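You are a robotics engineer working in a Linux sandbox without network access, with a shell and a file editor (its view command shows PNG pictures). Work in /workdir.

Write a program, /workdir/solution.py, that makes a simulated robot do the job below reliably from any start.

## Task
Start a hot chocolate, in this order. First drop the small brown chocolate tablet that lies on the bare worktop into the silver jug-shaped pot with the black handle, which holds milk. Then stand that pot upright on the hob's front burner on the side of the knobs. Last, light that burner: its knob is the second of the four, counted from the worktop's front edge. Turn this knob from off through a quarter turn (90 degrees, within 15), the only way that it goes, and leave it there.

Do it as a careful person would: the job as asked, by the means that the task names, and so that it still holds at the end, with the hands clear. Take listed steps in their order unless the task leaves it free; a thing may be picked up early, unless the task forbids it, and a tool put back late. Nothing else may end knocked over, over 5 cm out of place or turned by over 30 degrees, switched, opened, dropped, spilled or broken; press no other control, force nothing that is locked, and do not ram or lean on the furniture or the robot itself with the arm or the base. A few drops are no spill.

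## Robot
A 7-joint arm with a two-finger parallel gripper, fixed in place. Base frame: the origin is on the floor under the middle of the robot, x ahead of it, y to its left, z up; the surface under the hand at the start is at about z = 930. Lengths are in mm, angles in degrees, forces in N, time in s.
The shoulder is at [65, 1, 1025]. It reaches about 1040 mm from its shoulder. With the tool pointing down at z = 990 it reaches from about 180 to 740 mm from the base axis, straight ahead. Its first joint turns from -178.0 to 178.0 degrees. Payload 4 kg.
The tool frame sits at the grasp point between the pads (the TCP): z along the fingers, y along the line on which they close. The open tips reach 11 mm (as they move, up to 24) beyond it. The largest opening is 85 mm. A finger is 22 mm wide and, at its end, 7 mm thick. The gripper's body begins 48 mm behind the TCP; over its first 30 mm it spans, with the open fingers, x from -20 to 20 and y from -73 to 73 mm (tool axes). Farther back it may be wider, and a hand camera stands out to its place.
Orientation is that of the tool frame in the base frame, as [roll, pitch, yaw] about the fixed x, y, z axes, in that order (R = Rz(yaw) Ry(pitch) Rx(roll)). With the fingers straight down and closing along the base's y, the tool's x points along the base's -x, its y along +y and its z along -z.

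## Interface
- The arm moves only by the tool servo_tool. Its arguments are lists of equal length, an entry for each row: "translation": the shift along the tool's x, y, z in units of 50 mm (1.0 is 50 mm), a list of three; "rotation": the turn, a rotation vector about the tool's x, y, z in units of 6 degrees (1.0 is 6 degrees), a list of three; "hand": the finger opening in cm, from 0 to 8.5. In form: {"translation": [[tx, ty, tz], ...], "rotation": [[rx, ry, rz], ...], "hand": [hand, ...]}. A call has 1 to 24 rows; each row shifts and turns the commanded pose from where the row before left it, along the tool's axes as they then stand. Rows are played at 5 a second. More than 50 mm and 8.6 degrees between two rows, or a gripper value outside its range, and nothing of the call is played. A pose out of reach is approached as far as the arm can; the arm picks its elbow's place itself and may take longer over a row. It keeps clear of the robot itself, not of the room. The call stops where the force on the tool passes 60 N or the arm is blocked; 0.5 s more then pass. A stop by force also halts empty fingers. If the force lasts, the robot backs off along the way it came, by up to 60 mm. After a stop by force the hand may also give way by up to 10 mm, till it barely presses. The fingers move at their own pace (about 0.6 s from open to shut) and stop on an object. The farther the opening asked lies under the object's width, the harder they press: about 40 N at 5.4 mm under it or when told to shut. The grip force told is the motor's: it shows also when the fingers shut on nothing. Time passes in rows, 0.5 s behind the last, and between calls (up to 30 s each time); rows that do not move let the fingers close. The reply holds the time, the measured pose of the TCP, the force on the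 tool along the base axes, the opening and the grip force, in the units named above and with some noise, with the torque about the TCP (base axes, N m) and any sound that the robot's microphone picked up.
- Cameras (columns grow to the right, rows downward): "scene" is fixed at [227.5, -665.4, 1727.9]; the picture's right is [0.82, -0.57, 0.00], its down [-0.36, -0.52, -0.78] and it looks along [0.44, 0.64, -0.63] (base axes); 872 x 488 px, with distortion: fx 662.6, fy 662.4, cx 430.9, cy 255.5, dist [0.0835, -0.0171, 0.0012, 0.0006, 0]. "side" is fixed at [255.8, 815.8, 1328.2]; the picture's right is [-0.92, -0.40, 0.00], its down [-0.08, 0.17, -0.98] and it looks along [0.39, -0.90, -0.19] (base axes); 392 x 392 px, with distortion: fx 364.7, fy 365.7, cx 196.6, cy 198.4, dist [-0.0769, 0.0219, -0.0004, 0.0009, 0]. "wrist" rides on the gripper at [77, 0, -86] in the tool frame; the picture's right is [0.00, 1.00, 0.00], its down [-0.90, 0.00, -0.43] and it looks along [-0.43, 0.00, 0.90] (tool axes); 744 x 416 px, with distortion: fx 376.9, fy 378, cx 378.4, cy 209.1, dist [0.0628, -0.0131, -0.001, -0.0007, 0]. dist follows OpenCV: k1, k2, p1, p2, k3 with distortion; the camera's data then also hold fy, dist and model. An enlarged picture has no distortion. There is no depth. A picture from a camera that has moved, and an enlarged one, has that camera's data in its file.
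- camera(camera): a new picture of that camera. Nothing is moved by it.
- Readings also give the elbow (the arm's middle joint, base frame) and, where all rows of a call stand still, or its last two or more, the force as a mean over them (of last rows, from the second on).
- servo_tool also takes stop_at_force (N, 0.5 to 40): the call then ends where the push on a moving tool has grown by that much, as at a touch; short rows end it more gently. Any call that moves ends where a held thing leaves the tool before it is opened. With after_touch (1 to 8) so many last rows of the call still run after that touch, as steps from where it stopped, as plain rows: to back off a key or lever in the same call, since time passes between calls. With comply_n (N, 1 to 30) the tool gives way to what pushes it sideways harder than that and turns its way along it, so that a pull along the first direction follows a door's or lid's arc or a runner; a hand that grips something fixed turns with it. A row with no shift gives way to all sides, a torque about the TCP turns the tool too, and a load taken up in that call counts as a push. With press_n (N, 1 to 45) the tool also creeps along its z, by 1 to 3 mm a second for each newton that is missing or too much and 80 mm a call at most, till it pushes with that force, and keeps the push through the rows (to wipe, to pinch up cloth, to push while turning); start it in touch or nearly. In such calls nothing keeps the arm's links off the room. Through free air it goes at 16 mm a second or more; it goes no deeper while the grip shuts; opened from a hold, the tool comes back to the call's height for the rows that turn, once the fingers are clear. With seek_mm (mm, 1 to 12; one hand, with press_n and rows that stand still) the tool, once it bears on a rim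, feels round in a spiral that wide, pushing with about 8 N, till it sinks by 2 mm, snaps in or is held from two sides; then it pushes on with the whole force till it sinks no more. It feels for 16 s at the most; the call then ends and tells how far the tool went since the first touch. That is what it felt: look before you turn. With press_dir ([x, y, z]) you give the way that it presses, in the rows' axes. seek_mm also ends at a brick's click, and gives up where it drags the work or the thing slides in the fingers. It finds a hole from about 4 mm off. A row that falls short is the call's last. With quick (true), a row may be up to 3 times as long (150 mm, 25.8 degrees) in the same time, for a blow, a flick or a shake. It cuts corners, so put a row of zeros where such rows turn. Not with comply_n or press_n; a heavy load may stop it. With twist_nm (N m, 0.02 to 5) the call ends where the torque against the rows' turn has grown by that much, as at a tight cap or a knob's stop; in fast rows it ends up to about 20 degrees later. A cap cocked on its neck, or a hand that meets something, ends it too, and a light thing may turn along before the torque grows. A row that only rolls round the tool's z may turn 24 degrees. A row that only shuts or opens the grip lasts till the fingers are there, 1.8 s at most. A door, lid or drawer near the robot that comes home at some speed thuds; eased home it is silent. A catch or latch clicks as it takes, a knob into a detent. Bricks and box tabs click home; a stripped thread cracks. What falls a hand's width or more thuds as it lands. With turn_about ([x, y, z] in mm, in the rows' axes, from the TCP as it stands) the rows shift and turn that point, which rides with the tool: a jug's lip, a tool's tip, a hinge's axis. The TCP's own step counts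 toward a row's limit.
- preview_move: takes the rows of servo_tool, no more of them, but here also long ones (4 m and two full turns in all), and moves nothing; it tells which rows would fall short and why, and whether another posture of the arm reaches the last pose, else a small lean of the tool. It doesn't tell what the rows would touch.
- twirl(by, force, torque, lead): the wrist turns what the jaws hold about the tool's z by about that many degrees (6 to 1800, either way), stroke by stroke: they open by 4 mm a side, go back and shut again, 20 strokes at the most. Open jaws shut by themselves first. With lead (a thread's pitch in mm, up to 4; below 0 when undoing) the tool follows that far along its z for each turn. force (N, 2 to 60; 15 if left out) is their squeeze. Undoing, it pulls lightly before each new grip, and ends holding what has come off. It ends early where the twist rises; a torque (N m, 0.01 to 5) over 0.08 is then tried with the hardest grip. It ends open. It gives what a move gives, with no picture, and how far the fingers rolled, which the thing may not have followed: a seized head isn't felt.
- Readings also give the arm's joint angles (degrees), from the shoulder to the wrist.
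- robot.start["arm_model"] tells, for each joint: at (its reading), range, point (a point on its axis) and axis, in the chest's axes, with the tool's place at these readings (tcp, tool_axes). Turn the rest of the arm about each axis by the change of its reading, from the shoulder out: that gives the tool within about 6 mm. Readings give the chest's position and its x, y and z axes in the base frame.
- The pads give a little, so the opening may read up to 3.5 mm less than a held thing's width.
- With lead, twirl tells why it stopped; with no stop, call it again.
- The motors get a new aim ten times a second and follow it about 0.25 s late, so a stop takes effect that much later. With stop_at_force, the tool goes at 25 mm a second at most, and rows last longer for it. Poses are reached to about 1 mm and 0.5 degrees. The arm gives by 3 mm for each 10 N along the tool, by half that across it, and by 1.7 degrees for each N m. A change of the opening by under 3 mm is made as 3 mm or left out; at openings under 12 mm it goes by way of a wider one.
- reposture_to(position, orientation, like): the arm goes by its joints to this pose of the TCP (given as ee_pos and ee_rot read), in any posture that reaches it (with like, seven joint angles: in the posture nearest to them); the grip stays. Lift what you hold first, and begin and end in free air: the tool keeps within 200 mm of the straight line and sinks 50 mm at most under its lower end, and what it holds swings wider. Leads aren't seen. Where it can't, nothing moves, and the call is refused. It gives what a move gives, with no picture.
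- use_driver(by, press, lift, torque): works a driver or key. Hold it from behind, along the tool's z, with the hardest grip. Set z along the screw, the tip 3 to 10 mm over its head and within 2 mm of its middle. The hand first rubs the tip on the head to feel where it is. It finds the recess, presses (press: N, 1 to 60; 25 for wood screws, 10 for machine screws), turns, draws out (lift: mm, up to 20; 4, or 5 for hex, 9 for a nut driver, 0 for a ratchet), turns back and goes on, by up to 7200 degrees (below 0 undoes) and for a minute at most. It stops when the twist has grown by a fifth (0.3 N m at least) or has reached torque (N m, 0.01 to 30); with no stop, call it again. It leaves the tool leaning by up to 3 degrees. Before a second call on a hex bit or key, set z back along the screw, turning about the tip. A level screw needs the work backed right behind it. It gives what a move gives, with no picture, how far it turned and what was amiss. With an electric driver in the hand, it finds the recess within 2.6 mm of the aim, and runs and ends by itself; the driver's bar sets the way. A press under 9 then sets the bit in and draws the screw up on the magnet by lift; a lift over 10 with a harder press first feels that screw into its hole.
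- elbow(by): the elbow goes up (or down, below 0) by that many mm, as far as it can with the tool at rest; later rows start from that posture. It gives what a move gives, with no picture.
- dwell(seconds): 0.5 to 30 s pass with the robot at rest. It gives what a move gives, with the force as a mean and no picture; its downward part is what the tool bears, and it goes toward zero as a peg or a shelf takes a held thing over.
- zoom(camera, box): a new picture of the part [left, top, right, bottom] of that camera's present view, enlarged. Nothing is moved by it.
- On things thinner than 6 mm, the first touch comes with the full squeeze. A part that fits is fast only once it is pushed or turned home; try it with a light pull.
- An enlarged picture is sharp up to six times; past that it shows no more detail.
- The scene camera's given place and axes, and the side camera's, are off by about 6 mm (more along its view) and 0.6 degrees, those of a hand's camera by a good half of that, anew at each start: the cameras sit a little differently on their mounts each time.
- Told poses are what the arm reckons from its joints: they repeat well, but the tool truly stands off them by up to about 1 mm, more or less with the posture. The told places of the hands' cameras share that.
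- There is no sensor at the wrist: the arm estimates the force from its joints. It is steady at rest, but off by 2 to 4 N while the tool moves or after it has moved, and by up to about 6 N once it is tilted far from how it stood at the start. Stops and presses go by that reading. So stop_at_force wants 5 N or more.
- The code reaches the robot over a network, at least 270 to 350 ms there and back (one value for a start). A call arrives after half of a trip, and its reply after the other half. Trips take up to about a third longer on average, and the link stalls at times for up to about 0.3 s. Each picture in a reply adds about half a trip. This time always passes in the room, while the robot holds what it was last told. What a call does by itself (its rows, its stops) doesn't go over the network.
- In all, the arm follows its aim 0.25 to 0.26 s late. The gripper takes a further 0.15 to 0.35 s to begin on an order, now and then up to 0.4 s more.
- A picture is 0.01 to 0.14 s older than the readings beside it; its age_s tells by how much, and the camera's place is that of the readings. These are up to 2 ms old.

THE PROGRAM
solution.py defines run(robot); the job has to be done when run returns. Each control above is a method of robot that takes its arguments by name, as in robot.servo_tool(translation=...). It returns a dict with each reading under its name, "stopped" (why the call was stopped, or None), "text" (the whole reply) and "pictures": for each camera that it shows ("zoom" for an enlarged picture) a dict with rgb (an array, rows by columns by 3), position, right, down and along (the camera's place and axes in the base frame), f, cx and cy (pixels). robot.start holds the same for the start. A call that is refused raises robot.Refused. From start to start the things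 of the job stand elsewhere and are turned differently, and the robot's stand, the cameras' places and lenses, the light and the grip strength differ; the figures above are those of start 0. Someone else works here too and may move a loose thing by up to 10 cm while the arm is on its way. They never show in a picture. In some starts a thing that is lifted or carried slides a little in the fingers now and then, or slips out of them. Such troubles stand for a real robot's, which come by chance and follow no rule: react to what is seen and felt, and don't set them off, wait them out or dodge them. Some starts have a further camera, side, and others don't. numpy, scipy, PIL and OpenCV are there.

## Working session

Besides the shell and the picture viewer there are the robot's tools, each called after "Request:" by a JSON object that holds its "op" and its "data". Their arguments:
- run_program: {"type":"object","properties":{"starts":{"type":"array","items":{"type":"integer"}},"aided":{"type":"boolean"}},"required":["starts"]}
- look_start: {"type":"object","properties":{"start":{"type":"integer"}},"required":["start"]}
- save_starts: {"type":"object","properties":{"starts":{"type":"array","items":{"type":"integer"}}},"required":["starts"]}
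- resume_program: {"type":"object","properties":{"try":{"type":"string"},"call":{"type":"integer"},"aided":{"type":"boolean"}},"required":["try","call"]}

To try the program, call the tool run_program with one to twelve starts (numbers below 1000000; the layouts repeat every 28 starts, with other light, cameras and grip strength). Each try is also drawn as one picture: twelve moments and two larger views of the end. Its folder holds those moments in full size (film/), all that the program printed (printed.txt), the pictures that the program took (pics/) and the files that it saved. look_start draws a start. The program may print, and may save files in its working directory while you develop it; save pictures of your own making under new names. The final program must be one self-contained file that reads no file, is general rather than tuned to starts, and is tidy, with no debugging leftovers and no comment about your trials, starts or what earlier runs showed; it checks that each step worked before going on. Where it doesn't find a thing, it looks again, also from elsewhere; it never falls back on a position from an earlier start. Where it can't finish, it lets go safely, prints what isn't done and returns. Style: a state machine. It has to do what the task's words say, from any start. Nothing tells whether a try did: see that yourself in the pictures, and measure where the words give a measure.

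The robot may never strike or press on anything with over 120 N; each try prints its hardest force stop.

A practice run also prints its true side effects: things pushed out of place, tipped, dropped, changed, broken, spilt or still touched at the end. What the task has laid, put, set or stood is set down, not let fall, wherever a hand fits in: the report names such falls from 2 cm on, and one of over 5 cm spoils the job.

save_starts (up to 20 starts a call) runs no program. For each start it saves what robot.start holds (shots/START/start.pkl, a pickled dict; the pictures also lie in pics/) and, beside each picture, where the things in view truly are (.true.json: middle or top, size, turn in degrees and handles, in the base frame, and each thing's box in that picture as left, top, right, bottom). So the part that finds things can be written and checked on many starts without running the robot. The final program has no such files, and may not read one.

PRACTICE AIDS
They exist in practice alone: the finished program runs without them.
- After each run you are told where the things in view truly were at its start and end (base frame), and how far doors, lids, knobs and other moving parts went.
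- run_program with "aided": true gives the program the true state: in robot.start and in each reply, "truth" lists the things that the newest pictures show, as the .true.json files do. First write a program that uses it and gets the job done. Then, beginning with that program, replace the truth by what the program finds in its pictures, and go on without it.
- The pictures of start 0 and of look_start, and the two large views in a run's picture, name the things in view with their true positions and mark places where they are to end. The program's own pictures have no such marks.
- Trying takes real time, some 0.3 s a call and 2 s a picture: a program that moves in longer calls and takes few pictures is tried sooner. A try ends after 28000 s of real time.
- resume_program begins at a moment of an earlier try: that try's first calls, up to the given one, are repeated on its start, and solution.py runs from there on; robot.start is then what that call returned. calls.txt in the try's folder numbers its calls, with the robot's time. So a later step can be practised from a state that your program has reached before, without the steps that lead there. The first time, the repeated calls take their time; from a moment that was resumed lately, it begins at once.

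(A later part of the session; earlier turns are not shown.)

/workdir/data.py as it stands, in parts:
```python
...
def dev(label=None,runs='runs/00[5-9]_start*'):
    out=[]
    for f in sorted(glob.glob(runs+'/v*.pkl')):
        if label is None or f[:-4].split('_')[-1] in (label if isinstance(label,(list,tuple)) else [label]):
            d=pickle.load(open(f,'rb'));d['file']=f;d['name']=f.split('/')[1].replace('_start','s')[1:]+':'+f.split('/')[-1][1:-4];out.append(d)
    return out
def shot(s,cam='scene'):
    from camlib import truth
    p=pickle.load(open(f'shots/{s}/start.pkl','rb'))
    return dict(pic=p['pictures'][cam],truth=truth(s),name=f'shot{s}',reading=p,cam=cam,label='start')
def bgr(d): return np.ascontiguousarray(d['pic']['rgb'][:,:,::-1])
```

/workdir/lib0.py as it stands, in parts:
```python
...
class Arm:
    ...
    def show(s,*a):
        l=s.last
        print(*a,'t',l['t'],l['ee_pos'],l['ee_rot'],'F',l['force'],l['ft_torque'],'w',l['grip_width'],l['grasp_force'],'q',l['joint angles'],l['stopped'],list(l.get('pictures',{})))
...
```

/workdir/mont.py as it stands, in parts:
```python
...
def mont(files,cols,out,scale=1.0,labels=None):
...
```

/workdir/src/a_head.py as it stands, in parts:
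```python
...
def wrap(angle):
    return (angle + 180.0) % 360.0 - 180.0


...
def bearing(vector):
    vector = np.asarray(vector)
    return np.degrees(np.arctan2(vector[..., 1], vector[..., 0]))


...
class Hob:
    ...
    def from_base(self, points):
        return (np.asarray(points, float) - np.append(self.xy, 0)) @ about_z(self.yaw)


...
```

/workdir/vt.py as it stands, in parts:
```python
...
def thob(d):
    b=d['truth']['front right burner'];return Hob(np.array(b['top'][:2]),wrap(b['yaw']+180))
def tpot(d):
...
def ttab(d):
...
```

Request:
{"op": "run_program", "data": {"starts": [0,2,6]}}

```text
start 0: the program ran to its end; ended at 273 s after 123 calls; force stops 0; side effects: none; picture: runs/007_start0/film.png
truly, at the start (base frame, mm): chocolate tablet middle [818.0, -332.0, 940.0], turned 74.0 degrees; chocolate pot middle [562.0, -195.0, 1013.0], turned -117.0 degrees; front right burner top [695.0, 205.0, 980.0], turned -180.0 degrees; front right burner knob middle [760.0, 15.0, 951.0], turned to 0.0 degrees (shut 0.0, open 160.0); front left burner knob middle [660.0, 15.0, 951.0], turned to 0.0 degrees (shut 0.0, open 160.0)
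truly, at the end (base frame, mm): chocolate tablet middle [684.0, 201.0, 994.0], turned 94.0 degrees; chocolate pot middle [695.0, 225.0, 1063.0], turned -75.0 degrees; front right burner top [695.0, 205.0, 980.0], turned -180.0 degrees; front right burner knob middle [760.0, 15.0, 951.0], turned to 89.0 degrees (shut 0.0, open 160.0); front left burner knob middle [660.0, 15.0, 951.0], turned to 0.0 degrees (shut 0.0, open 160.0); back right burner knob middle [860.0, 15.0, 951.0], turned to 0.0 degrees (shut 0.0, open 160.0); back left burner knob middle [960.0, 15.0, 951.0], turned to 0.0 degrees (shut 0.0, open 160.0); cutlery top drawer middle [603.0, -192.0, 764.0], slid to 0.0 (shut 0.0, open 340.0)
truly, parts that move: front right burner knob turns from 0 (shut) to 160 (open) degrees: 0 at the start, 0 to 89 on the way, 89 at the end; front left burner knob turns from 0 (shut) to 160 (open) degrees: 0 at the start, 0 to 0 on the way, 0 at the end; back right burner knob turns from 0 (shut) to 160 (open) degrees: 0 at the start, 0 to 0 on the way, 0 at the end; back left burner knob turns from 0 (shut) to 160 (open) degrees: 0 at the start, 0 to 0 on the way, 0 at the end; cutlery top drawer slides from 0 (shut) to 340 (open) mm: 0 at the start, 0 to 0 on the way, 0 at the end; soap pump slides from 0 (shut) to 8 (open) mm: -0 at the start, -0 to -0 on the way, -0 at the end; kitchen hot tap turns from 0 (shut) to 75 (open) degrees: 0 at the start, 0 to 0 on the way, 0 at the end
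take_tablet: there is no clear way for the arm
check_tablet: the pot's handle cannot be seen
check_tablet: the pot's handle cannot be seen
Done.

start 2: the program ran to its end; ended at 135 s after 52 calls; force stops 0; side effects: none; picture: runs/007_start2/film.png
truly, at the start (base frame, mm): chocolate tablet middle [518.0, -403.0, 940.0], turned -76.0 degrees; chocolate pot middle [493.0, -75.0, 1013.0], turned 85.0 degrees; front right burner top [645.0, 255.0, 980.0], turned -180.0 degrees; front right burner knob middle [710.0, 65.0, 951.0], turned to 0.0 degrees (shut 0.0, open 160.0); front left burner knob middle [610.0, 65.0, 951.0], turned to 0.0 degrees (shut 0.0, open 160.0)
truly, at the end (base frame, mm): chocolate tablet middle [641.0, 256.0, 994.0], turned 19.0 degrees; chocolate pot middle [666.0, 253.0, 1063.0], turned 178.0 degrees; front right burner top [645.0, 255.0, 980.0], turned -180.0 degrees; front right burner knob middle [710.0, 65.0, 951.0], turned to 89.9 degrees (shut 0.0, open 160.0); front left burner knob middle [610.0, 65.0, 951.0], turned to 0.0 degrees (shut 0.0, open 160.0); back right burner knob middle [810.0, 65.0, 951.0], turned to 0.0 degrees (shut 0.0, open 160.0); back left burner knob middle [910.0, 65.0, 951.0], turned to 0.0 degrees (shut 0.0, open 160.0)
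truly, parts that move: front right burner knob turns from 0 (shut) to 160 (open) degrees: 0 at the start, 0 to 89.9 on the way, 89.9 at the end; front left burner knob turns from 0 (shut) to 160 (open) degrees: 0 at the start, 0 to 0 on the way, 0 at the end; back right burner knob turns from 0 (shut) to 160 (open) degrees: 0 at the start, 0 to 0 on the way, 0 at the end; back left burner knob turns from 0 (shut) to 160 (open) degrees: 0 at the start, 0 to 0 on the way, 0 at the end; soap pump slides from 0 (shut) to 8 (open) mm: -0 at the start, -0 to -0 on the way, -0 at the end
Done.

start 6: the program ran to its end; ended at 115 s after 46 calls; force stops 0; side effects: none; picture: runs/007_start6/film.png
truly, at the start (base frame, mm): chocolate tablet middle [-1.0, -655.0, 940.0], turned 128.0 degrees; chocolate pot middle [203.0, -521.0, 1013.0], turned -163.0 degrees; front right burner top [566.0, -346.0, 980.0], turned 135.0 degrees; front right burner knob middle [477.0, -527.0, 951.0], turned to 0.0 degrees (shut 0.0, open 160.0)
truly, at the end (base frame, mm): chocolate tablet middle [563.0, -344.0, 994.0], turned 163.0 degrees; chocolate pot middle [578.0, -330.0, 1063.0], turned -125.0 degrees; front right burner top [566.0, -346.0, 980.0], turned 135.0 degrees; front right burner knob middle [477.0, -527.0, 951.0], turned to 89.5 degrees (shut 0.0, open 160.0); front left burner knob middle [407.0, -456.0, 951.0], turned to 0.0 degrees (shut 0.0, open 160.0); back right burner knob middle [548.0, -598.0, 951.0], turned to 0.0 degrees (shut 0.0, open 160.0); back left burner knob middle [619.0, -668.0, 951.0], turned to 0.0 degrees (shut 0.0, open 160.0); cutlery top drawer middle [219.0, -562.0, 764.0], slid to 0.0 (shut 0.0, open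 340.0)
truly, parts that move: front right burner knob turns from 0 (shut) to 160 (open) degrees: 0 at the start, 0 to 89.5 on the way, 89.5 at the end; front left burner knob turns from 0 (shut) to 160 (open) degrees: 0 at the start, 0 to 0 on the way, 0 at the end; back right burner knob turns from 0 (shut) to 160 (open) degrees: 0 at the start, 0 to 0 on the way, 0 at the end; back left burner knob turns from 0 (shut) to 160 (open) degrees: 0 at the start, 0 to 0 on the way, 0 at the end; cutlery top drawer slides from 0 (shut) to 340 (open) mm: 0 at the start, 0 to 0 on the way, 0 at the end
Done.
```

```bash
cd /workdir && cat runs/007_start2/log.txt; echo; cut -c1-170 runs/007_start0/log.txt
```

```text
> unfold | t 0.0 [372.6, -26.6, 1128.7, -179.9, -0.1, 0.1] F [0.0, 0.0, 0.0] w 85.0 
> locate_hob | t 11.3 [340.0, -0.4, 1185.2, -0.1, -0.1, -0.1] F [0.7, 0.1, -1.0] w 85.0 
  hob Hob(xy=array([637.32445405, 253.23629648]), yaw=np.float64(-0.4582123777992402)) [ 6.86323201e+02  1.27840432e+02 -3.05793790e+00 -4.58212378e-01
  1.60338567e+02] | t 11.3 [340.0, -0.4, 1185.2, -0.1, -0.1, -0.1] F [0.7, 0.1, -1.0] w 85.0 
  hob (Hob(xy=array([644.4128035 , 254.89062331]), yaw=np.float64(0.3315806347515405)), array([-4.20605016e+00, -1.26196350e-03,  1.69947728e+00])) [83.86659939 94.45056462] | t 27.7 [639.7, 119.2, 1146.0, -78.4, 14.7, 2.8] F [1.3, -0.3, 1.1] w 85.0 
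> locate_pot | t 27.7 [639.7, 119.2, 1146.0, -78.4, 14.7, 2.8] F [1.3, -0.3, 1.1] w 85.0 
  pot Pot(xy=array([485.19933781, -55.4837188 ]), foot=930.0, handle=np.float64(-74.3361081734646)) | t 27.7 [639.7, 119.2, 1146.0, -78.4, 14.7, 2.8] F [1.3, -0.3, 1.1] w 85.0 
  rim [494.  -50.3] [np.float64(1.2)] | t 37.2 [460.8, -63.6, 1182.1, 17.7, 0.2, 0.2] F [1.3, 0.9, -0.4] w 85.0 
  handle [-91.5   4.7   1.4] | t 37.2 [460.8, -63.6, 1182.1, 17.7, 0.2, 0.2] F [1.3, 0.9, -0.4] w 85.0 
  rim [494.5 -51.2] [np.float64(1.12)] | t 43.3 [505.7, -27.8, 1181.5, -117.6, -0.1, 0.0] F [0.2, 0.5, 1.1] w 85.0 
  handle [43.5  5.9  1.7] | t 43.3 [505.7, -27.8, 1181.5, -117.6, -0.1, 0.0] F [0.2, 0.5, 1.1] w 85.0 
  rim [494.1 -50.8] [np.float64(1.24)] | t 47.9 [473.2, -37.8, 1182.8, -32.3, -0.2, 0.1] F [1.0, -0.1, -1.5] w 85.0 
  handle [-93.    9.8   1. ] | t 47.9 [473.2, -37.8, 1182.8, -32.3, -0.2, 0.1] F [1.0, -0.1, -1.5] w 85.0 
> locate_tablet | t 47.9 [473.2, -37.8, 1182.8, -32.3, -0.2, 0.1] F [1.0, -0.1, -1.5] w 85.0 
  tablet Tablet(centre=array([ 519.66119148, -403.61464207,  940.        ]), yaw=np.float64(-76.10952910897055), size=(36.0, 28.0, 20.0)) | t 53.1 [443.0, -75.8, 1219.7, -9.7, 41.5, -7.1] F [1.8, 0.6, 0.5] w 85.0 
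> take_tablet | t 53.1 [443.0, -75.8, 1219.7, -9.7, 41.5, -7.1] F [1.8, 0.6, 0.5] w 85.0 
  tablet Tablet(centre=array([ 518.80971195, -403.14405785,  940.        ]), yaw=np.float64(-75.99961473744683), size=(36.0, 28.0, 20.0)) 0.9 | t 57.8 [520.1, -404.1, 1005.7, -76.0, 0.2, 0.0] F [-0.1, 0.7, 0.1] w 54.2 
> reach_over_pot | t 65.0 [518.8, -403.1, 979.4, -76.5, -0.2, 0.1] F [0.0, -1.5, 0.6] w 27.7 
  rim [495.5 -49.5] [np.float64(1.24)] | t 68.5 [492.1, -50.8, 1163.3, -76.4, 0.0, -0.1] F [-0.1, 0.0, -0.9] w 27.7 
> drop_tablet | t 68.5 [492.1, -50.8, 1163.3, -76.4, 0.0, -0.1] F [-0.1, 0.0, -0.9] w 27.7 
> check_tablet | t 77.0 [495.9, -49.5, 1153.0, -76.4, 0.0, -0.1] F [-0.3, -1.3, -0.3] w 38.2 
  rim [494.4 -50.8] [np.float64(1.22)] | t 79.6 [473.9, -36.0, 1181.7, -31.0, 0.1, -0.2] F [0.8, -0.1, 0.0] w 38.2 
  handle [-93.    9.5   2.1] | t 79.6 [473.9, -36.0, 1181.7, -31.0, 0.1, -0.2] F [0.8, -0.1, 0.0] w 38.2 
  in pot 0.84 | t 79.6 [473.9, -36.0, 1181.7, -31.0, 0.1, -0.2] F [0.8, -0.1, 0.0] w 38.2 
> take_pot | t 79.6 [473.9, -36.0, 1181.7, -31.0, 0.1, -0.2] F [0.8, -0.1, 0.0] w 38.2 
  rim [495.6 -53.7] [np.float64(1.03)] | t 83.9 [469.1, 8.0, 1146.1, 23.3, 4.0, -9.8] F [0.3, -0.7, 0.0] w 41.3 
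> carry_pot | t 90.6 [476.1, -9.5, 1073.5, 22.9, 4.4, -10.5] F [-1.8, 0.5, 1.6] w 5.1 
  lifted | t 93.1 [477.0, -8.8, 1158.6, 23.4, 5.3, -12.1] F [0.7, -1.0, -4.0] w 5.1 
> stand_pot | t 98.7 [598.2, 235.8, 1156.2, 113.9, 13.0, 5.0] F [0.8, -0.6, -3.5] w 5.1 
  touch | t 102.2 [597.4, 234.7, 1122.9, 113.9, 13.4, 5.4] F [0.6, -0.7, -2.1] w 5.1 stopped in row 14: the force on the tool changed by as much as was asked; the commanded pose now lies on the row's line, as far along as the tool got
  touch | t 103.9 [597.9, 234.5, 1122.7, 113.7, 12.7, 5.4] F [1.0, -0.3, -0.5] w 5.1 stopped in row 4: the force on the tool changed by as much as was asked; the commanded pose now lies on the row's line, as far along as the tool got
  rim [645.2 254.1] [np.float64(1.18)] | t 110.2 [585.0, 229.6, 1181.5, 113.7, 13.0, 5.3] F [1.2, -1.2, 0.4] w 32.8 
> check_pot | t 110.2 [585.0, 229.6, 1181.5, 113.7, 13.0, 5.3] F [1.2, -1.2, 0.4] w 32.8 
> turn_knob | t 110.2 [585.0, 229.6, 1181.5, 113.7, 13.0, 5.3] F [1.2, -1.2, 0.4] w 32.8 
  knob (array([709.12668986,  65.21845869]), np.float64(-0.1449177958460167)) [710.51127192  65.26996918] (np.float64(0.6463023858913748), np.float64(0.7494204731599003)) | t 116.4 [706.7, 64.3, 1026.9, 0.5, 3.0, 0.0] F [1.2, 0.3, -0.1] w 35.9 
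  gripped | t 123.2 [708.4, 65.2, 977.2, -0.1, 3.0, -0.0] F [-0.5, 1.1, 0.1] w 9.4 
  turned | t 128.4 [708.9, 64.5, 977.1, 90.0, 2.4, 1.4] F [4.1, 0.5, 2.2] w 9.4 
> turn_knob | t 132.3 [706.8, 64.2, 1026.8, 90.1, 2.8, 0.4] F [0.6, 0.8, -0.5] w 37.1 
  knob (array([710.19902629,  64.39391571]), np.float64(90.42960624733112)) [710.51127192  65.26996918] (np.float64(0.6053755056177624), np.float64(0.8395994487211222)) | t 132.3 [706.8, 64.2, 1026.8, 90.1, 2.8, 0.4] F [0.6, 0.8, -0.5] w 37.1 

> unfold | t 0.0 [370.1, -54.3, 1129.1, 180.0, 0.1, -0.0] F [0.0, 0.0, 0.0] w 85.2 
> locate_hob | t 10.2 [340.0, -0.4, 1184.8, 0.3, 0.1, -0.3] F [-0.6, -0.9, 1.4] w 85.2 
  hob Hob(xy=array([711.70639652, 225.10125162]), yaw=np.float64(-0.32805002031857194)) [ 7.60989887e+02  9.98170244e+01 -1.11238331e+01 -3.28050020e-01
  1.26262128e+02] | t 10.2 [340.0, -0.4, 1184.8, 0.3, 0.1, -0.3] F [-0.6, -0.9, 1.4] w 85.2 
  hob (Hob(xy=array([695.99610825, 206.17424952]), yaw=np.float64(-0.2182406932327511)), array([0.95852754, 4.78386942, 7.18807601])) [81.48158006 79.39768872] | t 26.4 [
> locate_pot | t 26.4 [688.0, 89.7, 1169.4, -81.9, 19.8, 2.8] F [1.3, -3.5, -1.5] w 85.2 
  pot Pot(xy=array([ 559.42653018, -204.58269317]), foot=930.0, handle=np.float64(54.23480846461492)) | t 26.4 [688.0, 89.7, 1169.4, -81.9, 19.8, 2.8] F [1.3, -3.5, -1.5]
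  rim [ 549.3 -213.8] [np.float64(1.22)] | t 34.6 [541.8, -186.9, 1182.1, -47.3, -0.1, 0.1] F [-0.9, -0.9, 0.7] w 85.2 
  handle [61.5  6.   1.3] | t 34.6 [541.8, -186.9, 1182.1, -47.3, -0.1, 0.1] F [-0.9, -0.9, 0.7] w 85.2 
  rim [ 549. -214.] [np.float64(1.22)] | t 38.3 [525.4, -215.4, 1182.7, 2.6, 0.2, -0.1] F [0.6, -0.8, -0.8] w 85.2 
  handle [157.5   3.8   2.3] | t 38.3 [525.4, -215.4, 1182.7, 2.6, 0.2, -0.1] F [0.6, -0.8, -0.8] w 85.2 
  rim [ 550.  -214.2] [np.float64(1.17)] | t 43.1 [549.1, -188.2, 1182.8, -92.4, 0.1, -0.3] F [-0.4, -1.8, 0.3] w 85.2 
  handle [61.5  8.7  0.2] | t 43.1 [549.1, -188.2, 1182.8, -92.4, 0.1, -0.3] F [-0.4, -1.8, 0.3] w 85.2 
> locate_tablet | t 43.1 [549.1, -188.2, 1182.8, -92.4, 0.1, -0.3] F [-0.4, -1.8, 0.3] w 85.2 
  tablet Tablet(centre=array([ 823.7945486 , -323.56980883,  940.        ]), yaw=np.float64(74.71482877015823), size=(36.0, 28.0, 20.0)) | t 43.1 [549.1, -188.2, 1182.8, 
> take_tablet | t 43.1 [549.1, -188.2, 1182.8, -92.4, 0.1, -0.3] F [-0.4, -1.8, 0.3] w 85.2 
> recover | t 43.1 [549.1, -188.2, 1182.8, -92.4, 0.1, -0.3] F [-0.4, -1.8, 0.3] w 85.2 
> locate_pot | t 47.0 [549.1, -188.3, 1182.8, -92.3, 0.1, -0.3] F [-0.4, -1.9, 0.3] w 85.2 
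  pot Pot(xy=array([ 559.32865375, -204.72869735]), foot=930.0, handle=np.float64(54.23421147676217)) | t 47.0 [549.1, -188.3, 1182.8, -92.3, 0.1, -0.3] F [-0.4, -1.9, 0.
  rim [ 549.7 -213.9] [np.float64(1.23)] | t 50.4 [543.0, -187.1, 1182.4, -47.2, -0.3, 0.2] F [0.3, -0.9, 0.1] w 62.0 
  handle [61.5  7.2  1.6] | t 50.4 [543.0, -187.1, 1182.4, -47.2, -0.3, 0.2] F [0.3, -0.9, 0.1] w 62.0 
  rim [ 548.9 -213.7] [np.float64(1.19)] | t 54.1 [524.4, -214.9, 1183.1, 2.7, 0.1, 0.2] F [1.0, -1.5, 0.5] w 62.0 
  handle [157.5   4.    2. ] | t 54.1 [524.4, -214.9, 1183.1, 2.7, 0.1, 0.2] F [1.0, -1.5, 0.5] w 62.0 
  rim [ 550.  -214.5] [np.float64(1.15)] | t 59.1 [550.3, -188.6, 1182.3, -92.2, 0.0, -0.0] F [0.4, -0.3, -0.3] w 62.0 
  handle [61.5  8.2  0.1] | t 59.1 [550.3, -188.6, 1182.3, -92.2, 0.0, -0.0] F [0.4, -0.3, -0.3] w 62.0 
> locate_tablet | t 59.1 [550.3, -188.6, 1182.3, -92.2, 0.0, -0.0] F [0.4, -0.3, -0.3] w 62.0 
  tablet Tablet(centre=array([ 823.85920185, -323.56678612,  940.        ]), yaw=np.float64(74.7173368000211), size=(36.0, 28.0, 20.0)) | t 81.5 [328.1, 227.7, 1220.4, 34
> take_tablet | t 81.5 [328.1, 227.7, 1220.4, 34.9, 14.9, 10.3] F [1.2, -1.1, -1.9] w 62.0 
  tablet Tablet(centre=array([ 817.83660477, -330.69918922,  940.        ]), yaw=np.float64(253.52722584540615), size=(36.0, 28.0, 20.0)) 0.83 | t 89.2 [777.1, -312.0, 98
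> take_tablet | t 89.2 [777.1, -312.0, 989.6, -15.1, 43.1, -12.1] F [-0.8, -3.2, 1.7] w 62.0 
  tablet Tablet(centre=array([ 818.03544747, -330.97070923,  940.        ]), yaw=np.float64(73.63705570425452), size=(36.0, 28.0, 20.0)) 0.83 | t 91.3 [777.2, -317.8, 995
> reach_over_pot | t 98.6 [808.0, -327.9, 981.6, -16.2, 38.5, -11.3] F [1.4, -3.1, -0.6] w 35.2 
  rim [ 548.8 -213.5] [np.float64(1.24)] | t 102.0 [549.7, -215.6, 1163.3, -15.9, -0.2, -0.1] F [1.8, -1.3, 0.6] w 35.2 
> drop_tablet | t 102.0 [549.7, -215.6, 1163.3, -15.9, -0.2, -0.1] F [1.8, -1.3, 0.6] w 35.2 
> check_tablet | t 110.5 [548.7, -212.4, 1152.3, -15.9, -0.2, -0.2] F [-0.8, -2.0, -1.5] w 45.2 
  rim [ 549.7 -213.9] [np.float64(1.19)] | t 112.3 [523.7, -214.6, 1182.9, 1.2, 0.0, -0.4] F [0.1, -0.4, -1.3] w 45.2 
  handle [60.   2.2  1.4] | t 112.3 [523.7, -214.6, 1182.9, 1.2, 0.0, -0.4] F [0.1, -0.4, -1.3] w 45.2 
  rim [ 549.1 -213.7] [np.float64(1.23)] | t 115.9 [533.8, -195.0, 1183.0, -48.8, -0.0, 0.4] F [-0.6, -3.6, 0.7] w 45.2 
  handle [60.   4.7  3.5] | t 115.9 [533.8, -195.0, 1183.0, -48.8, -0.0, 0.4] F [-0.6, -3.6, 0.7] w 45.2 
  rim [ 551.8 -216.9] [np.float64(1.09)] | t 121.9 [539.9, -235.3, 1181.5, 86.8, 4.6, -1.9] F [1.0, -0.7, 1.0] w 45.2 
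  handle [-127.5    1.2    0.8] | t 121.9 [539.9, -235.3, 1181.5, 86.8, 4.6, -1.9] F [1.0, -0.7, 1.0] w 45.2 
  rim [ 549.1 -216.1] [np.float64(1.11)] | t 125.2 [535.0, -235.0, 1183.4, 46.1, 0.0, -0.1] F [0.3, -1.2, 0.5] w 45.2 
  handle [-103.5    1.5    1. ] | t 125.2 [535.0, -235.0, 1183.4, 46.1, 0.0, -0.1] F [0.3, -1.2, 0.5] w 45.2 
  rim [ 550.  -214.2] [np.float64(1.16)] | t 131.4 [550.6, -191.1, 1182.6, -93.3, 0.2, 0.1] F [-0.5, -2.8, -0.1] w 45.2 
  handle [61.5  4.1  0.8] | t 131.4 [550.6, -191.1, 1182.6, -93.3, 0.2, 0.1] F [-0.5, -2.8, -0.1] w 45.2 
  rim [ 552.2 -212.6] [np.float64(1.02)] | t 134.6 [560.5, -192.6, 1182.9, -133.7, 4.5, -2.1] F [-1.1, -0.1, 0.2] w 45.2 
  handle [60.   3.   1.1] | t 134.6 [560.5, -192.6, 1182.9, -133.7, 4.5, -2.1] F [-1.1, -0.1, 0.2] w 45.2 
> recover | t 134.6 [560.5, -192.6, 1182.9, -133.7, 4.5, -2.1] F [-1.1, -0.1, 0.2] w 45.2 
> locate_pot | t 136.7 [560.6, -192.6, 1182.6, -133.6, 4.4, -2.0] F [-1.1, -0.3, 0.4] w 45.2 
  pot Pot(xy=array([ 559.43310996, -204.57048092]), foot=930.0, handle=np.float64(54.23498992364599)) | t 136.7 [560.6, -192.6, 1182.6, -133.6, 4.4, -2.0] F [-1.1, -0.3, 
> check_tablet | t 136.7 [560.6, -192.6, 1182.6, -133.6, 4.4, -2.0] F [-1.1, -0.3, 0.4] w 45.2 
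  rim [ 549.6 -213.9] [np.float64(1.24)] | t 141.3 [542.4, -186.7, 1181.7, -47.4, -0.1, -0.2] F [-0.6, -0.6, -0.1] w 45.2 
  handle [61.5  6.4  2.9] | t 141.3 [542.4, -186.7, 1181.7, -47.4, -0.1, -0.2] F [-0.6, -0.6, -0.1] w 45.2 
  rim [ 548.9 -213.8] [np.float64(1.2)] | t 144.9 [524.2, -214.8, 1182.7, 2.9, 0.3, 0.1] F [1.1, -0.2, 0.7] w 45.2 
  handle [60.   2.   1.2] | t 144.9 [524.2, -214.8, 1182.7, 2.9, 0.3, 0.1] F [1.1, -0.2, 0.7] w 45.2 
  rim [ 550.1 -214. ] [np.float64(1.17)] | t 149.7 [550.1, -189.1, 1183.6, -92.5, -0.1, -0.2] F [-0.5, -1.8, 0.8] w 45.2 
  handle [61.5  4.9  0.3] | t 149.7 [550.1, -189.1, 1183.6, -92.5, -0.1, -0.2] F [-0.5, -1.8, 0.8] w 45.2 
  rim [ 551.6 -217. ] [np.float64(1.09)] | t 158.5 [542.8, -235.9, 1181.9, 87.9, 4.7, -2.2] F [-0.1, -0.7, 0.0] w 45.2 
  handle [-124.5    1.3    1. ] | t 158.5 [542.8, -235.9, 1181.9, 87.9, 4.7, -2.2] F [-0.1, -0.7, 0.0] w 45.2 
  rim [ 551.9 -212.9] [np.float64(1.02)] | t 168.6 [560.8, -195.4, 1182.8, -132.3, 4.8, -2.0] F [0.8, -1.7, 0.1] w 45.2 
  handle [60.   2.7  0.7] | t 168.6 [560.8, -195.4, 1182.8, -132.3, 4.8, -2.0] F [0.8, -1.7, 0.1] w 45.2 
  rim [ 549.3 -216.2] [np.float64(1.09)] | t 177.3 [535.1, -231.9, 1182.3, 47.5, 0.3, 0.2] F [0.6, -0.3, -0.2] w 45.2 
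  handle [-100.5    1.3    0.8] | t 177.3 [535.1, -231.9, 1182.3, 47.5, 0.3, 0.2] F [0.6, -0.3, -0.2] w 45.2 
> recover | t 177.3 [535.1, -231.9, 1182.3, 47.5, 0.3, 0.2] F [0.6, -0.3, -0.2] w 45.2 
> locate_pot | t 179.4 [535.2, -231.8, 1182.5, 47.4, 0.4, 0.1] F [0.5, -0.3, -0.2] w 45.2 
  pot Pot(xy=array([ 559.19495533, -205.23944214]), foot=930.0, handle=np.float64(54.21501695888762)) | t 179.4 [535.2, -231.8, 1182.5, 47.4, 0.4, 0.1] F [0.5, -0.3, -0.2
> check_tablet | t 179.4 [535.2, -231.8, 1182.5, 47.4, 0.4, 0.1] F [0.5, -0.3, -0.2] w 45.2 
  rim [ 549.5 -213.4] [np.float64(1.14)] | t 182.9 [533.8, -206.2, 1182.4, 3.0, -0.2, -0.0] F [-0.4, -3.3, -0.7] w 45.2 
  handle [61.5  7.6  1.3] | t 182.9 [533.8, -206.2, 1182.4, 3.0, -0.2, -0.0] F [-0.4, -3.3, -0.7] w 45.2 
  not seen in pot 0.59 | t 182.9 [533.8, -206.2, 1182.4, 3.0, -0.2, -0.0] F [-0.4, -3.3, -0.7] w 45.2 
  in pot 0.59 | t 217.9 [327.8, 227.1, 1220.9, 34.7, 14.7, 10.4] F [1.5, -1.6, -0.2] w 45.2 
> take_pot | t 217.9 [327.8, 227.1, 1220.9, 34.7, 14.7, 10.4] F [1.5, -1.6, -0.2] w 45.2 
  rim [ 550.4 -216.8] [np.float64(1.06)] | t 223.4 [491.3, -187.8, 1146.2, 66.2, 10.0, -4.4] F [1.1, -0.4, -0.2] w 40.0 
> carry_pot | t 230.2 [506.2, -197.5, 1072.8, 66.5, 10.4, -4.4] F [1.5, -4.0, 1.9] w 3.2 
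  lifted | t 232.6 [504.7, -196.5, 1158.6, 66.7, 12.5, -5.7] F [0.3, -2.2, -7.2] w 3.2 
> stand_pot | t 237.8 [650.0, 190.7, 1158.6, 107.8, 13.6, 4.6] F [-0.4, -2.2, -5.3] w 2.8 
  touch | t 240.8 [649.5, 190.4, 1133.4, 107.6, 13.7, 4.8] F [1.5, -1.4, -1.8] w 2.8 stopped in row 11: the force on the tool changed by as much as was asked; the command
  touch | t 242.5 [649.3, 190.2, 1133.3, 107.6, 13.6, 4.8] F [0.4, -1.4, -2.2] w 2.8 stopped in row 5: the force on the tool changed by as much as was asked; the commande
  rim [703.5 201. ] [np.float64(1.15)] | t 248.9 [635.4, 185.9, 1192.2, 107.8, 13.2, 4.2] F [0.4, -1.8, -1.3] w 30.8 
> check_pot | t 248.9 [635.4, 185.9, 1192.2, 107.8, 13.2, 4.2] F [0.4, -1.8, -1.3] w 30.8 
> turn_knob | t 248.9 [635.4, 185.9, 1192.2, 107.8, 13.2, 4.2] F [0.4, -1.8, -1.3] w 30.8 
  knob (array([760.1175651 ,  15.93445401]), np.float64(0.4367077026770841)) [760.27192492  15.92804222] (np.float64(0.4358837772668035), np.float64(0.8568894939844067)) 
  gripped | t 261.5 [757.3, 13.4, 978.6, 0.4, 10.4, 5.1] F [2.7, -1.3, 0.8] w 10.0 
  turned | t 266.7 [757.1, 13.2, 978.2, 89.5, 9.4, 7.6] F [5.5, -4.3, 1.4] w 10.8 
> turn_knob | t 270.9 [748.2, 8.2, 1027.2, 90.0, 10.0, 7.1] F [-0.1, -2.9, -1.2] w 38.4 
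  knob (array([759.78897418,  15.07505083]), np.float64(88.6552727755224)) [760.27192492  15.92804222] (np.float64(0.5765455967874245), np.float64(0.7970121143963318)) | 
```

View /workdir/runs/007_start0/film.png

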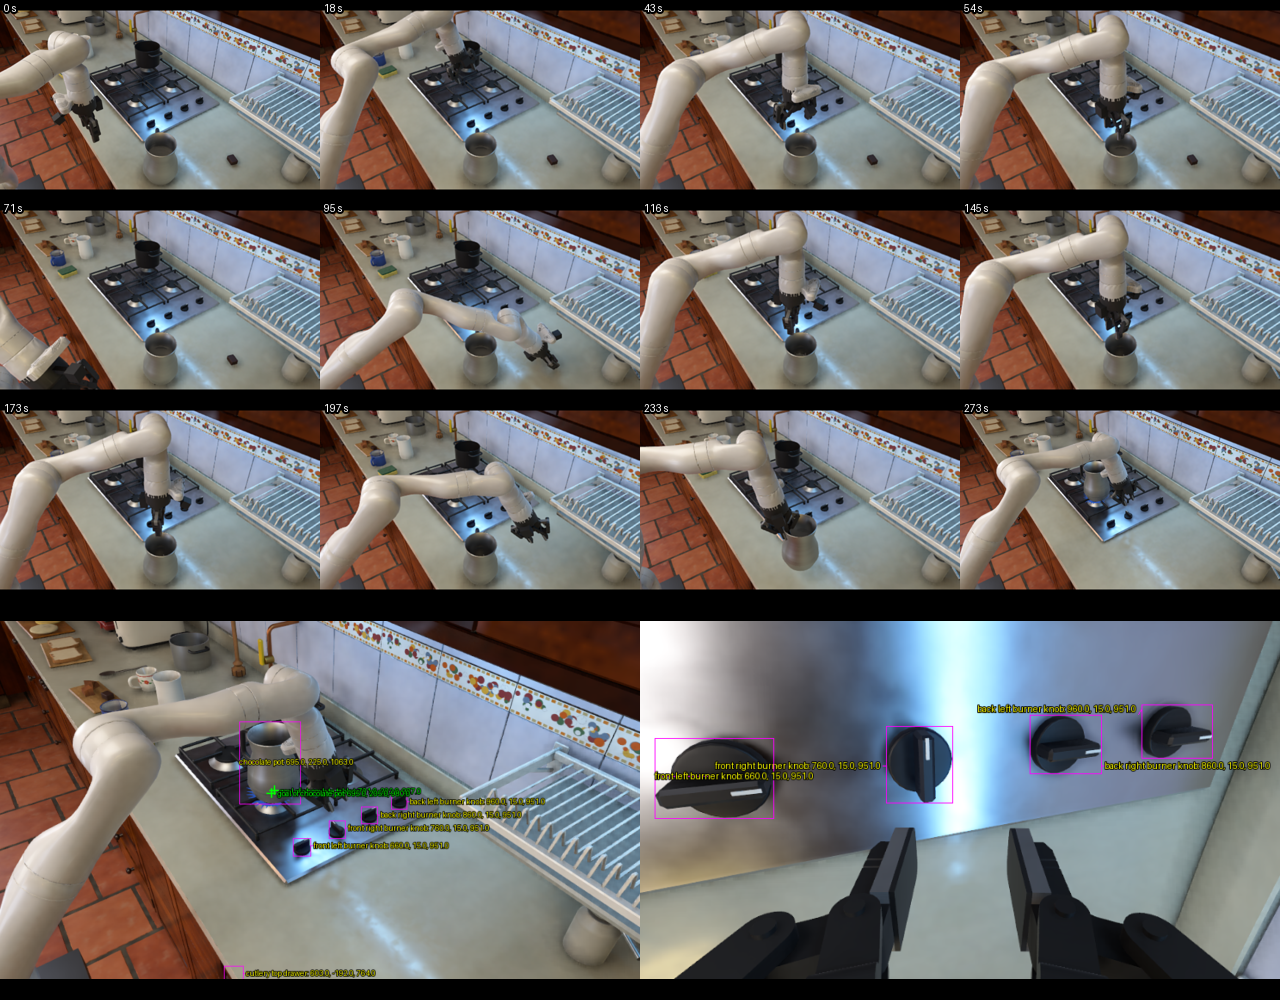

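```bash
cd /workdir && cat vt.py data.py mont.py; ls runs/007_start0 | head -80
```

```text
import numpy as np,pickle,time
exec(''.join(open(f'src/{n}.py').read() for n in ('a_head','b_vision','c_motion','d_plan')))
from data import *
from scipy.optimize import minimize
from mont import mont
np.set_printoptions(precision=1,suppress=True,linewidth=200)
def thob(d):
    b=d['truth']['front right burner'];return Hob(np.array(b['top'][:2]),wrap(b['yaw']+180))
def tpot(d):
    p=d['truth']['chocolate pot'];return Pot(np.array(p['centre'][:2])+23.3*heading(p['yaw']),p['foot_top_z'][0],wrap(p['yaw']+180))
def ttab(d):
    t=d['truth']['chocolate tablet'];return Tablet(np.array(t['centre']),t['yaw'],TABLET_SIZES[0])
def darm(d):
    class R: start=d['reading']
    return Arm(R,None)
def mkview(d,shift=(0,0,0)):
    v=View(d['pic'],shift if d['cam']=='wrist' else (0,0,0));a=darm(d);sp=hand_spheres(a.width)
    if d['cam']=='wrist': sp=sp[:8]+[0,0,0,3]
    if d['label'] in('over','in','tabheld'): sp=np.r_[sp,[[0,0,14,24]]]
    v.hide(a.position+sp[:,:3]@a.axes.T,sp[:,3]);return v
def draw(im,v,pts,col,r=1,k=1):
    for u in v.project(np.asarray(pts,float).reshape(-1,3)):
        if abs(u).max()<5000: cv2.circle(im,tuple(int(round(x*16)) for x in (u+.5)*k-.5),int(r*16),col,-1,cv2.LINE_AA,4)
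    return im
import glob,pickle,numpy as np,cv2
def dev(label=None,runs='runs/00[5-9]_start*'):
    out=[]
    for f in sorted(glob.glob(runs+'/v*.pkl')):
        if label is None or f[:-4].split('_')[-1] in (label if isinstance(label,(list,tuple)) else [label]):
            d=pickle.load(open(f,'rb'));d['file']=f;d['name']=f.split('/')[1].replace('_start','s')[1:]+':'+f.split('/')[-1][1:-4];out.append(d)
    return out
def shot(s,cam='scene'):
    from camlib import truth
    p=pickle.load(open(f'shots/{s}/start.pkl','rb'))
    return dict(pic=p['pictures'][cam],truth=truth(s),name=f'shot{s}',reading=p,cam=cam,label='start')
def bgr(d): return np.ascontiguousarray(d['pic']['rgb'][:,:,::-1])
import cv2,numpy as np,sys
def mont(files,cols,out,scale=1.0,labels=None):
    ims=[]
    for i,f in enumerate(files):
        im=cv2.imread(f) if isinstance(f,str) else f.copy()
        im=cv2.resize(im,None,fx=scale,fy=scale,interpolation=cv2.INTER_AREA if scale<1 else cv2.INTER_CUBIC)
        if labels: cv2.putText(im,str(labels[i]),(5,22),0,0.7,(0,255,255),2)
        ims.append(im)
    h=max(i.shape[0] for i in ims);w=max(i.shape[1] for i in ims)
    rows=(len(ims)+cols-1)//cols
    M=np.zeros((rows*h,cols*w,3),np.uint8)
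    for k,im in enumerate(ims):
        r,c=divmod(k,cols);M[r*h:r*h+im.shape[0],c*w:c*w+im.shape[1]]=im
    cv2.imwrite(out,M)
calls.txt
film
film.png
log.txt
pics
printed.txt
solution.py
w01.pkl
w02.pkl
w03.pkl
w04.pkl
w05.pkl
w06.pkl
w07.pkl
w08.pkl
w09.pkl
w10.pkl
w11.pkl
w12.pkl
w13.pkl
w14.pkl
w15.pkl
w16.pkl
w17.pkl
w18.pkl
w19.pkl
w20.pkl
w21.pkl
w22.pkl
w23.pkl
w24.pkl
w25.pkl
w26.pkl
w27.pkl
w28.pkl
w29.pkl
w30.pkl
w31.pkl
w32.pkl
w33.pkl
w34.pkl
w35.pkl
w36.pkl
w37.pkl
w38.pkl
w39.pkl
w40.pkl
w41.pkl
w42.pkl
w43.pkl
w44.pkl
w45.pkl
w46.pkl
w47.pkl
w48.pkl
w49.pkl
w50.pkl
w51.pkl
```

```bash
cd /workdir && cat >> data.py <<'E'
def wd(run,nums=None):
    out=[]
    for f in sorted(glob.glob(f'runs/{run}/w*.pkl')):
        n=int(f.split('/')[-1][1:-4])
        if nums is None or n in nums:
            d=pickle.load(open(f,'rb'));d['n']=n;d['label']='tabheld' if d['held']=='tablet' else '';d['name']=f.split('/')[1].replace('_start','s')+f':{n}';out.append(d)
    return sorted(out,key=lambda d:d['n'])
E
cat > show.py <<'E'
import sys
from data import *
from mont import mont
run=sys.argv[1];nums=eval(sys.argv[2]);cols=int(sys.argv[3]) if len(sys.argv)>3 else 3;sc=float(sys.argv[4]) if len(sys.argv)>4 else .6
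ds=wd(run,list(nums))
mont([cv2.resize(bgr(d),(744,416)) for d in ds],cols,'v/show.png',sc,[d['n'] for d in ds])
E
python show.py 007_start0 "[5,6,7,13,14,15,16,17,18,23,24,27]" 3 0.7
```

```text
(no output)
```

View /workdir/v/show.png

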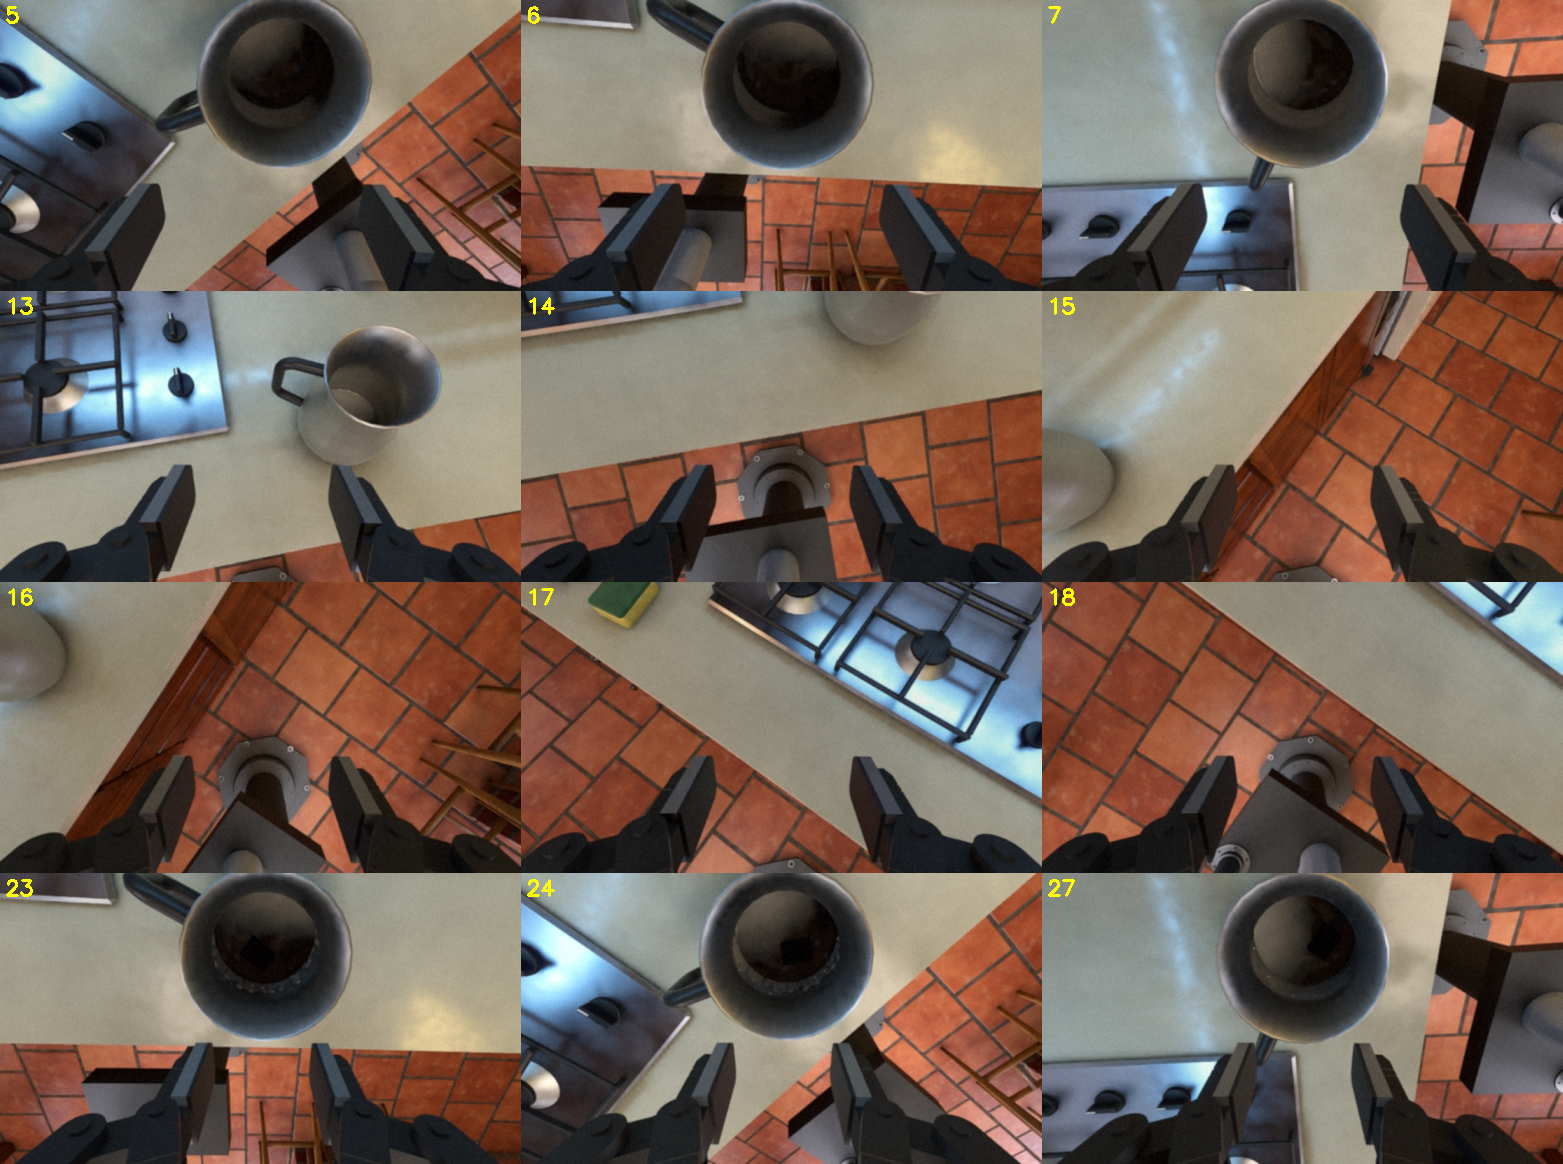

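```bash
cd /workdir && cat > t16.py <<'E'
from vt import *
from collections import Counter
print(Counter((d['label'],d['cam']) for d in dev()))
for s in range(28):
    d=shot(s);h=thob(d);p=tpot(d);t=ttab(d)
    print(s,'hob',h.xy,round(h.yaw),'r%.0f'%np.linalg.norm(h.xy),'| pot',h.from_base(p.mouth)[:2],'r%.0f b%.0f'%(np.linalg.norm(p.xy),bearing(p.xy)-h.yaw),'h%.0f'%wrap(p.handle-h.yaw),'| tab',h.from_base(t.centre)[:2],'r%.0f b%.0f'%(np.linalg.norm(t.centre[:2]),bearing(t.centre)-h.yaw),'base',h.from_base([0,0,0])[:2])
E
python t16.py
```

```text
Counter({('hob', 'wrist'): 24, ('home', 'scene'): 12, ('potview', 'wrist'): 12, ('tabpre', 'wrist'): 12, ('tabnear', 'wrist'): 12, ('tabheld', 'wrist'): 12, ('over', 'wrist'): 8, ('in', 'wrist'): 8, ('dropped', 'wrist'): 8, ('prepot', 'wrist'): 8, ('gripped', 'wrist'): 8, ('lifted', 'wrist'): 8, ('carried', 'wrist'): 8, ('down', 'wrist'): 8, ('placed', 'wrist'): 8, ('knob0', 'wrist'): 8, ('placedscene', 'scene'): 8, ('knob1', 'wrist'): 8, ('lost', 'scene'): 4})
0 hob [695. 205.] 0 r725 | pot [-143.6 -420.8] r592 b-21 h63 | tab [ 123. -537.] r883 b-22 base [-695. -205.]
1 hob [595. 255.] 0 r647 | pot [-127.  -409.6] r493 b-18 h127 | tab [ 167. -611.] r841 b-25 base [-595. -255.]
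2 hob [645. 255.] 0 r694 | pot [-150.  -306.8] r498 b-6 h-95 | tab [-127. -658.] r656 b-38 base [-645. -255.]
3 hob [595. 205.] 0 r629 | pot [-135.  -361.1] r486 b-19 h-137 | tab [-157. -710.] r668 b-49 base [-595. -205.]
4 hob [645. 205.] 0 r677 | pot [-145.1 -384.2] r531 b-20 h-25 | tab [ -53. -589.] r706 b-33 base [-645. -205.]
5 hob [595. 205.] 0 r629 | pot [-167.  -393.6] r468 b-24 h171 | tab [ -18. -441.] r623 b-22 base [-595. -205.]
6 hob [ 566. -346.] -45 r663 | pot [-143.9 -401. ] r558 b-26 h62 | tab [-182.4 -619.4] r655 b-45 base [-644.9 -155.6]
7 hob [645. 205.] 0 r677 | pot [-175.3 -307. ] r481 b-12 h0 | tab [-197. -412.] r494 b-25 base [-645. -205.]
8 hob [695. 205.] 0 r725 | pot [-150.9 -369.8] r568 b-17 h-172 | tab [  20. -310.] r723 b-8 base [-695. -205.]
9 hob [695. 255.] 0 r740 | pot [-178.3 -330.8] r522 b-8 h17 | tab [ 157. -569.] r908 b-20 base [-695. -255.]
10 hob [595. 255.] 0 r647 | pot [-148.8 -388.2] r466 b-17 h162 | tab [   1. -346.] r603 b-9 base [-595. -255.]
11 hob [645. 205.] 0 r677 | pot [-173.5 -353.5] r494 b-17 h135 | tab [ 185. -526.] r890 b-21 base [-645. -205.]
12 hob [645. 155.] 0 r663 | pot [-166.9 -335.2] r511 b-21 h26 | tab [ -92. -462.] r633 b-29 base [-645. -155.]
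13 hob [595. 205.] 0 r629 | pot [-137.4 -329.6] r474 b-15 h-74 | tab [ 116. -394.] r736 b-15 base [-595. -205.]
14 hob [595. 155.] 0 r615 | pot [-187. -321.] r440 b-22 h-59 | tab [-174. -491.] r539 b-39 base [-595. -155.]
15 hob [311. 601.] 45 r677 | pot [-163.5 -399.4] r519 b-22 h-109 | tab [ 135.1 -542.4] r850 b-23 base [-644.9 -205.1]
16 hob [645. 255.] 0 r694 | pot [-167.5 -427. ] r508 b-20 h15 | tab [-252. -627.] r541 b-43 base [-645. -255.]
17 hob [695. 255.] 0 r740 | pot [-164.7 -424.4] r557 b-18 h119 | tab [ 149. -567.] r900 b-20 base [-695. -255.]
18 hob [695. 155.] 0 r712 | pot [-175.3 -328. ] r548 b-18 h0 | tab [  24. -392.] r757 b-18 base [-695. -155.]
19 hob [645. 205.] 0 r677 | pot [-156.  -386.6] r522 b-20 h53 | tab [  16. -742.] r852 b-39 base [-645. -205.]
20 hob [595. 205.] 0 r629 | pot [-133.6 -390.6] r497 b-22 h-106 | tab [ 125. -597.] r820 b-29 base [-595. -205.]
21 hob [695. 205.] 0 r725 | pot [-157.9 -404.7] r573 b-20 h36 | tab [-197. -747.] r736 b-47 base [-695. -205.]
22 hob [695. 255.] 0 r740 | pot [-160.2 -416. ] r558 b-17 h-5 | tab [-170. -727.] r706 b-42 base [-695. -255.]
23 hob [695. 205.] 0 r725 | pot [-131.8 -331.2] r577 b-13 h-134 | tab [-218. -698.] r686 b-46 base [-695. -205.]
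24 hob [645. 255.] 0 r694 | pot [-170.9 -400. ] r496 b-17 h47 | tab [ 158. -597.] r873 b-23 base [-645. -255.]
25 hob [645. 205.] 0 r677 | pot [-183.3 -393.6] r499 b-22 h-61 | tab [ -29. -450.] r663 b-22 base [-645. -205.]
26 hob [645. 255.] 0 r694 | pot [-156.  -384.4] r506 b-15 h-9 | tab [-177. -643.] r608 b-40 base [-645. -255.]
27 hob [595. 255.] 0 r647 | pot [-160.6 -359.1] r447 b-13 h-28 | tab [ 133. -574.] r795 b-24 base [-595. -255.]
```

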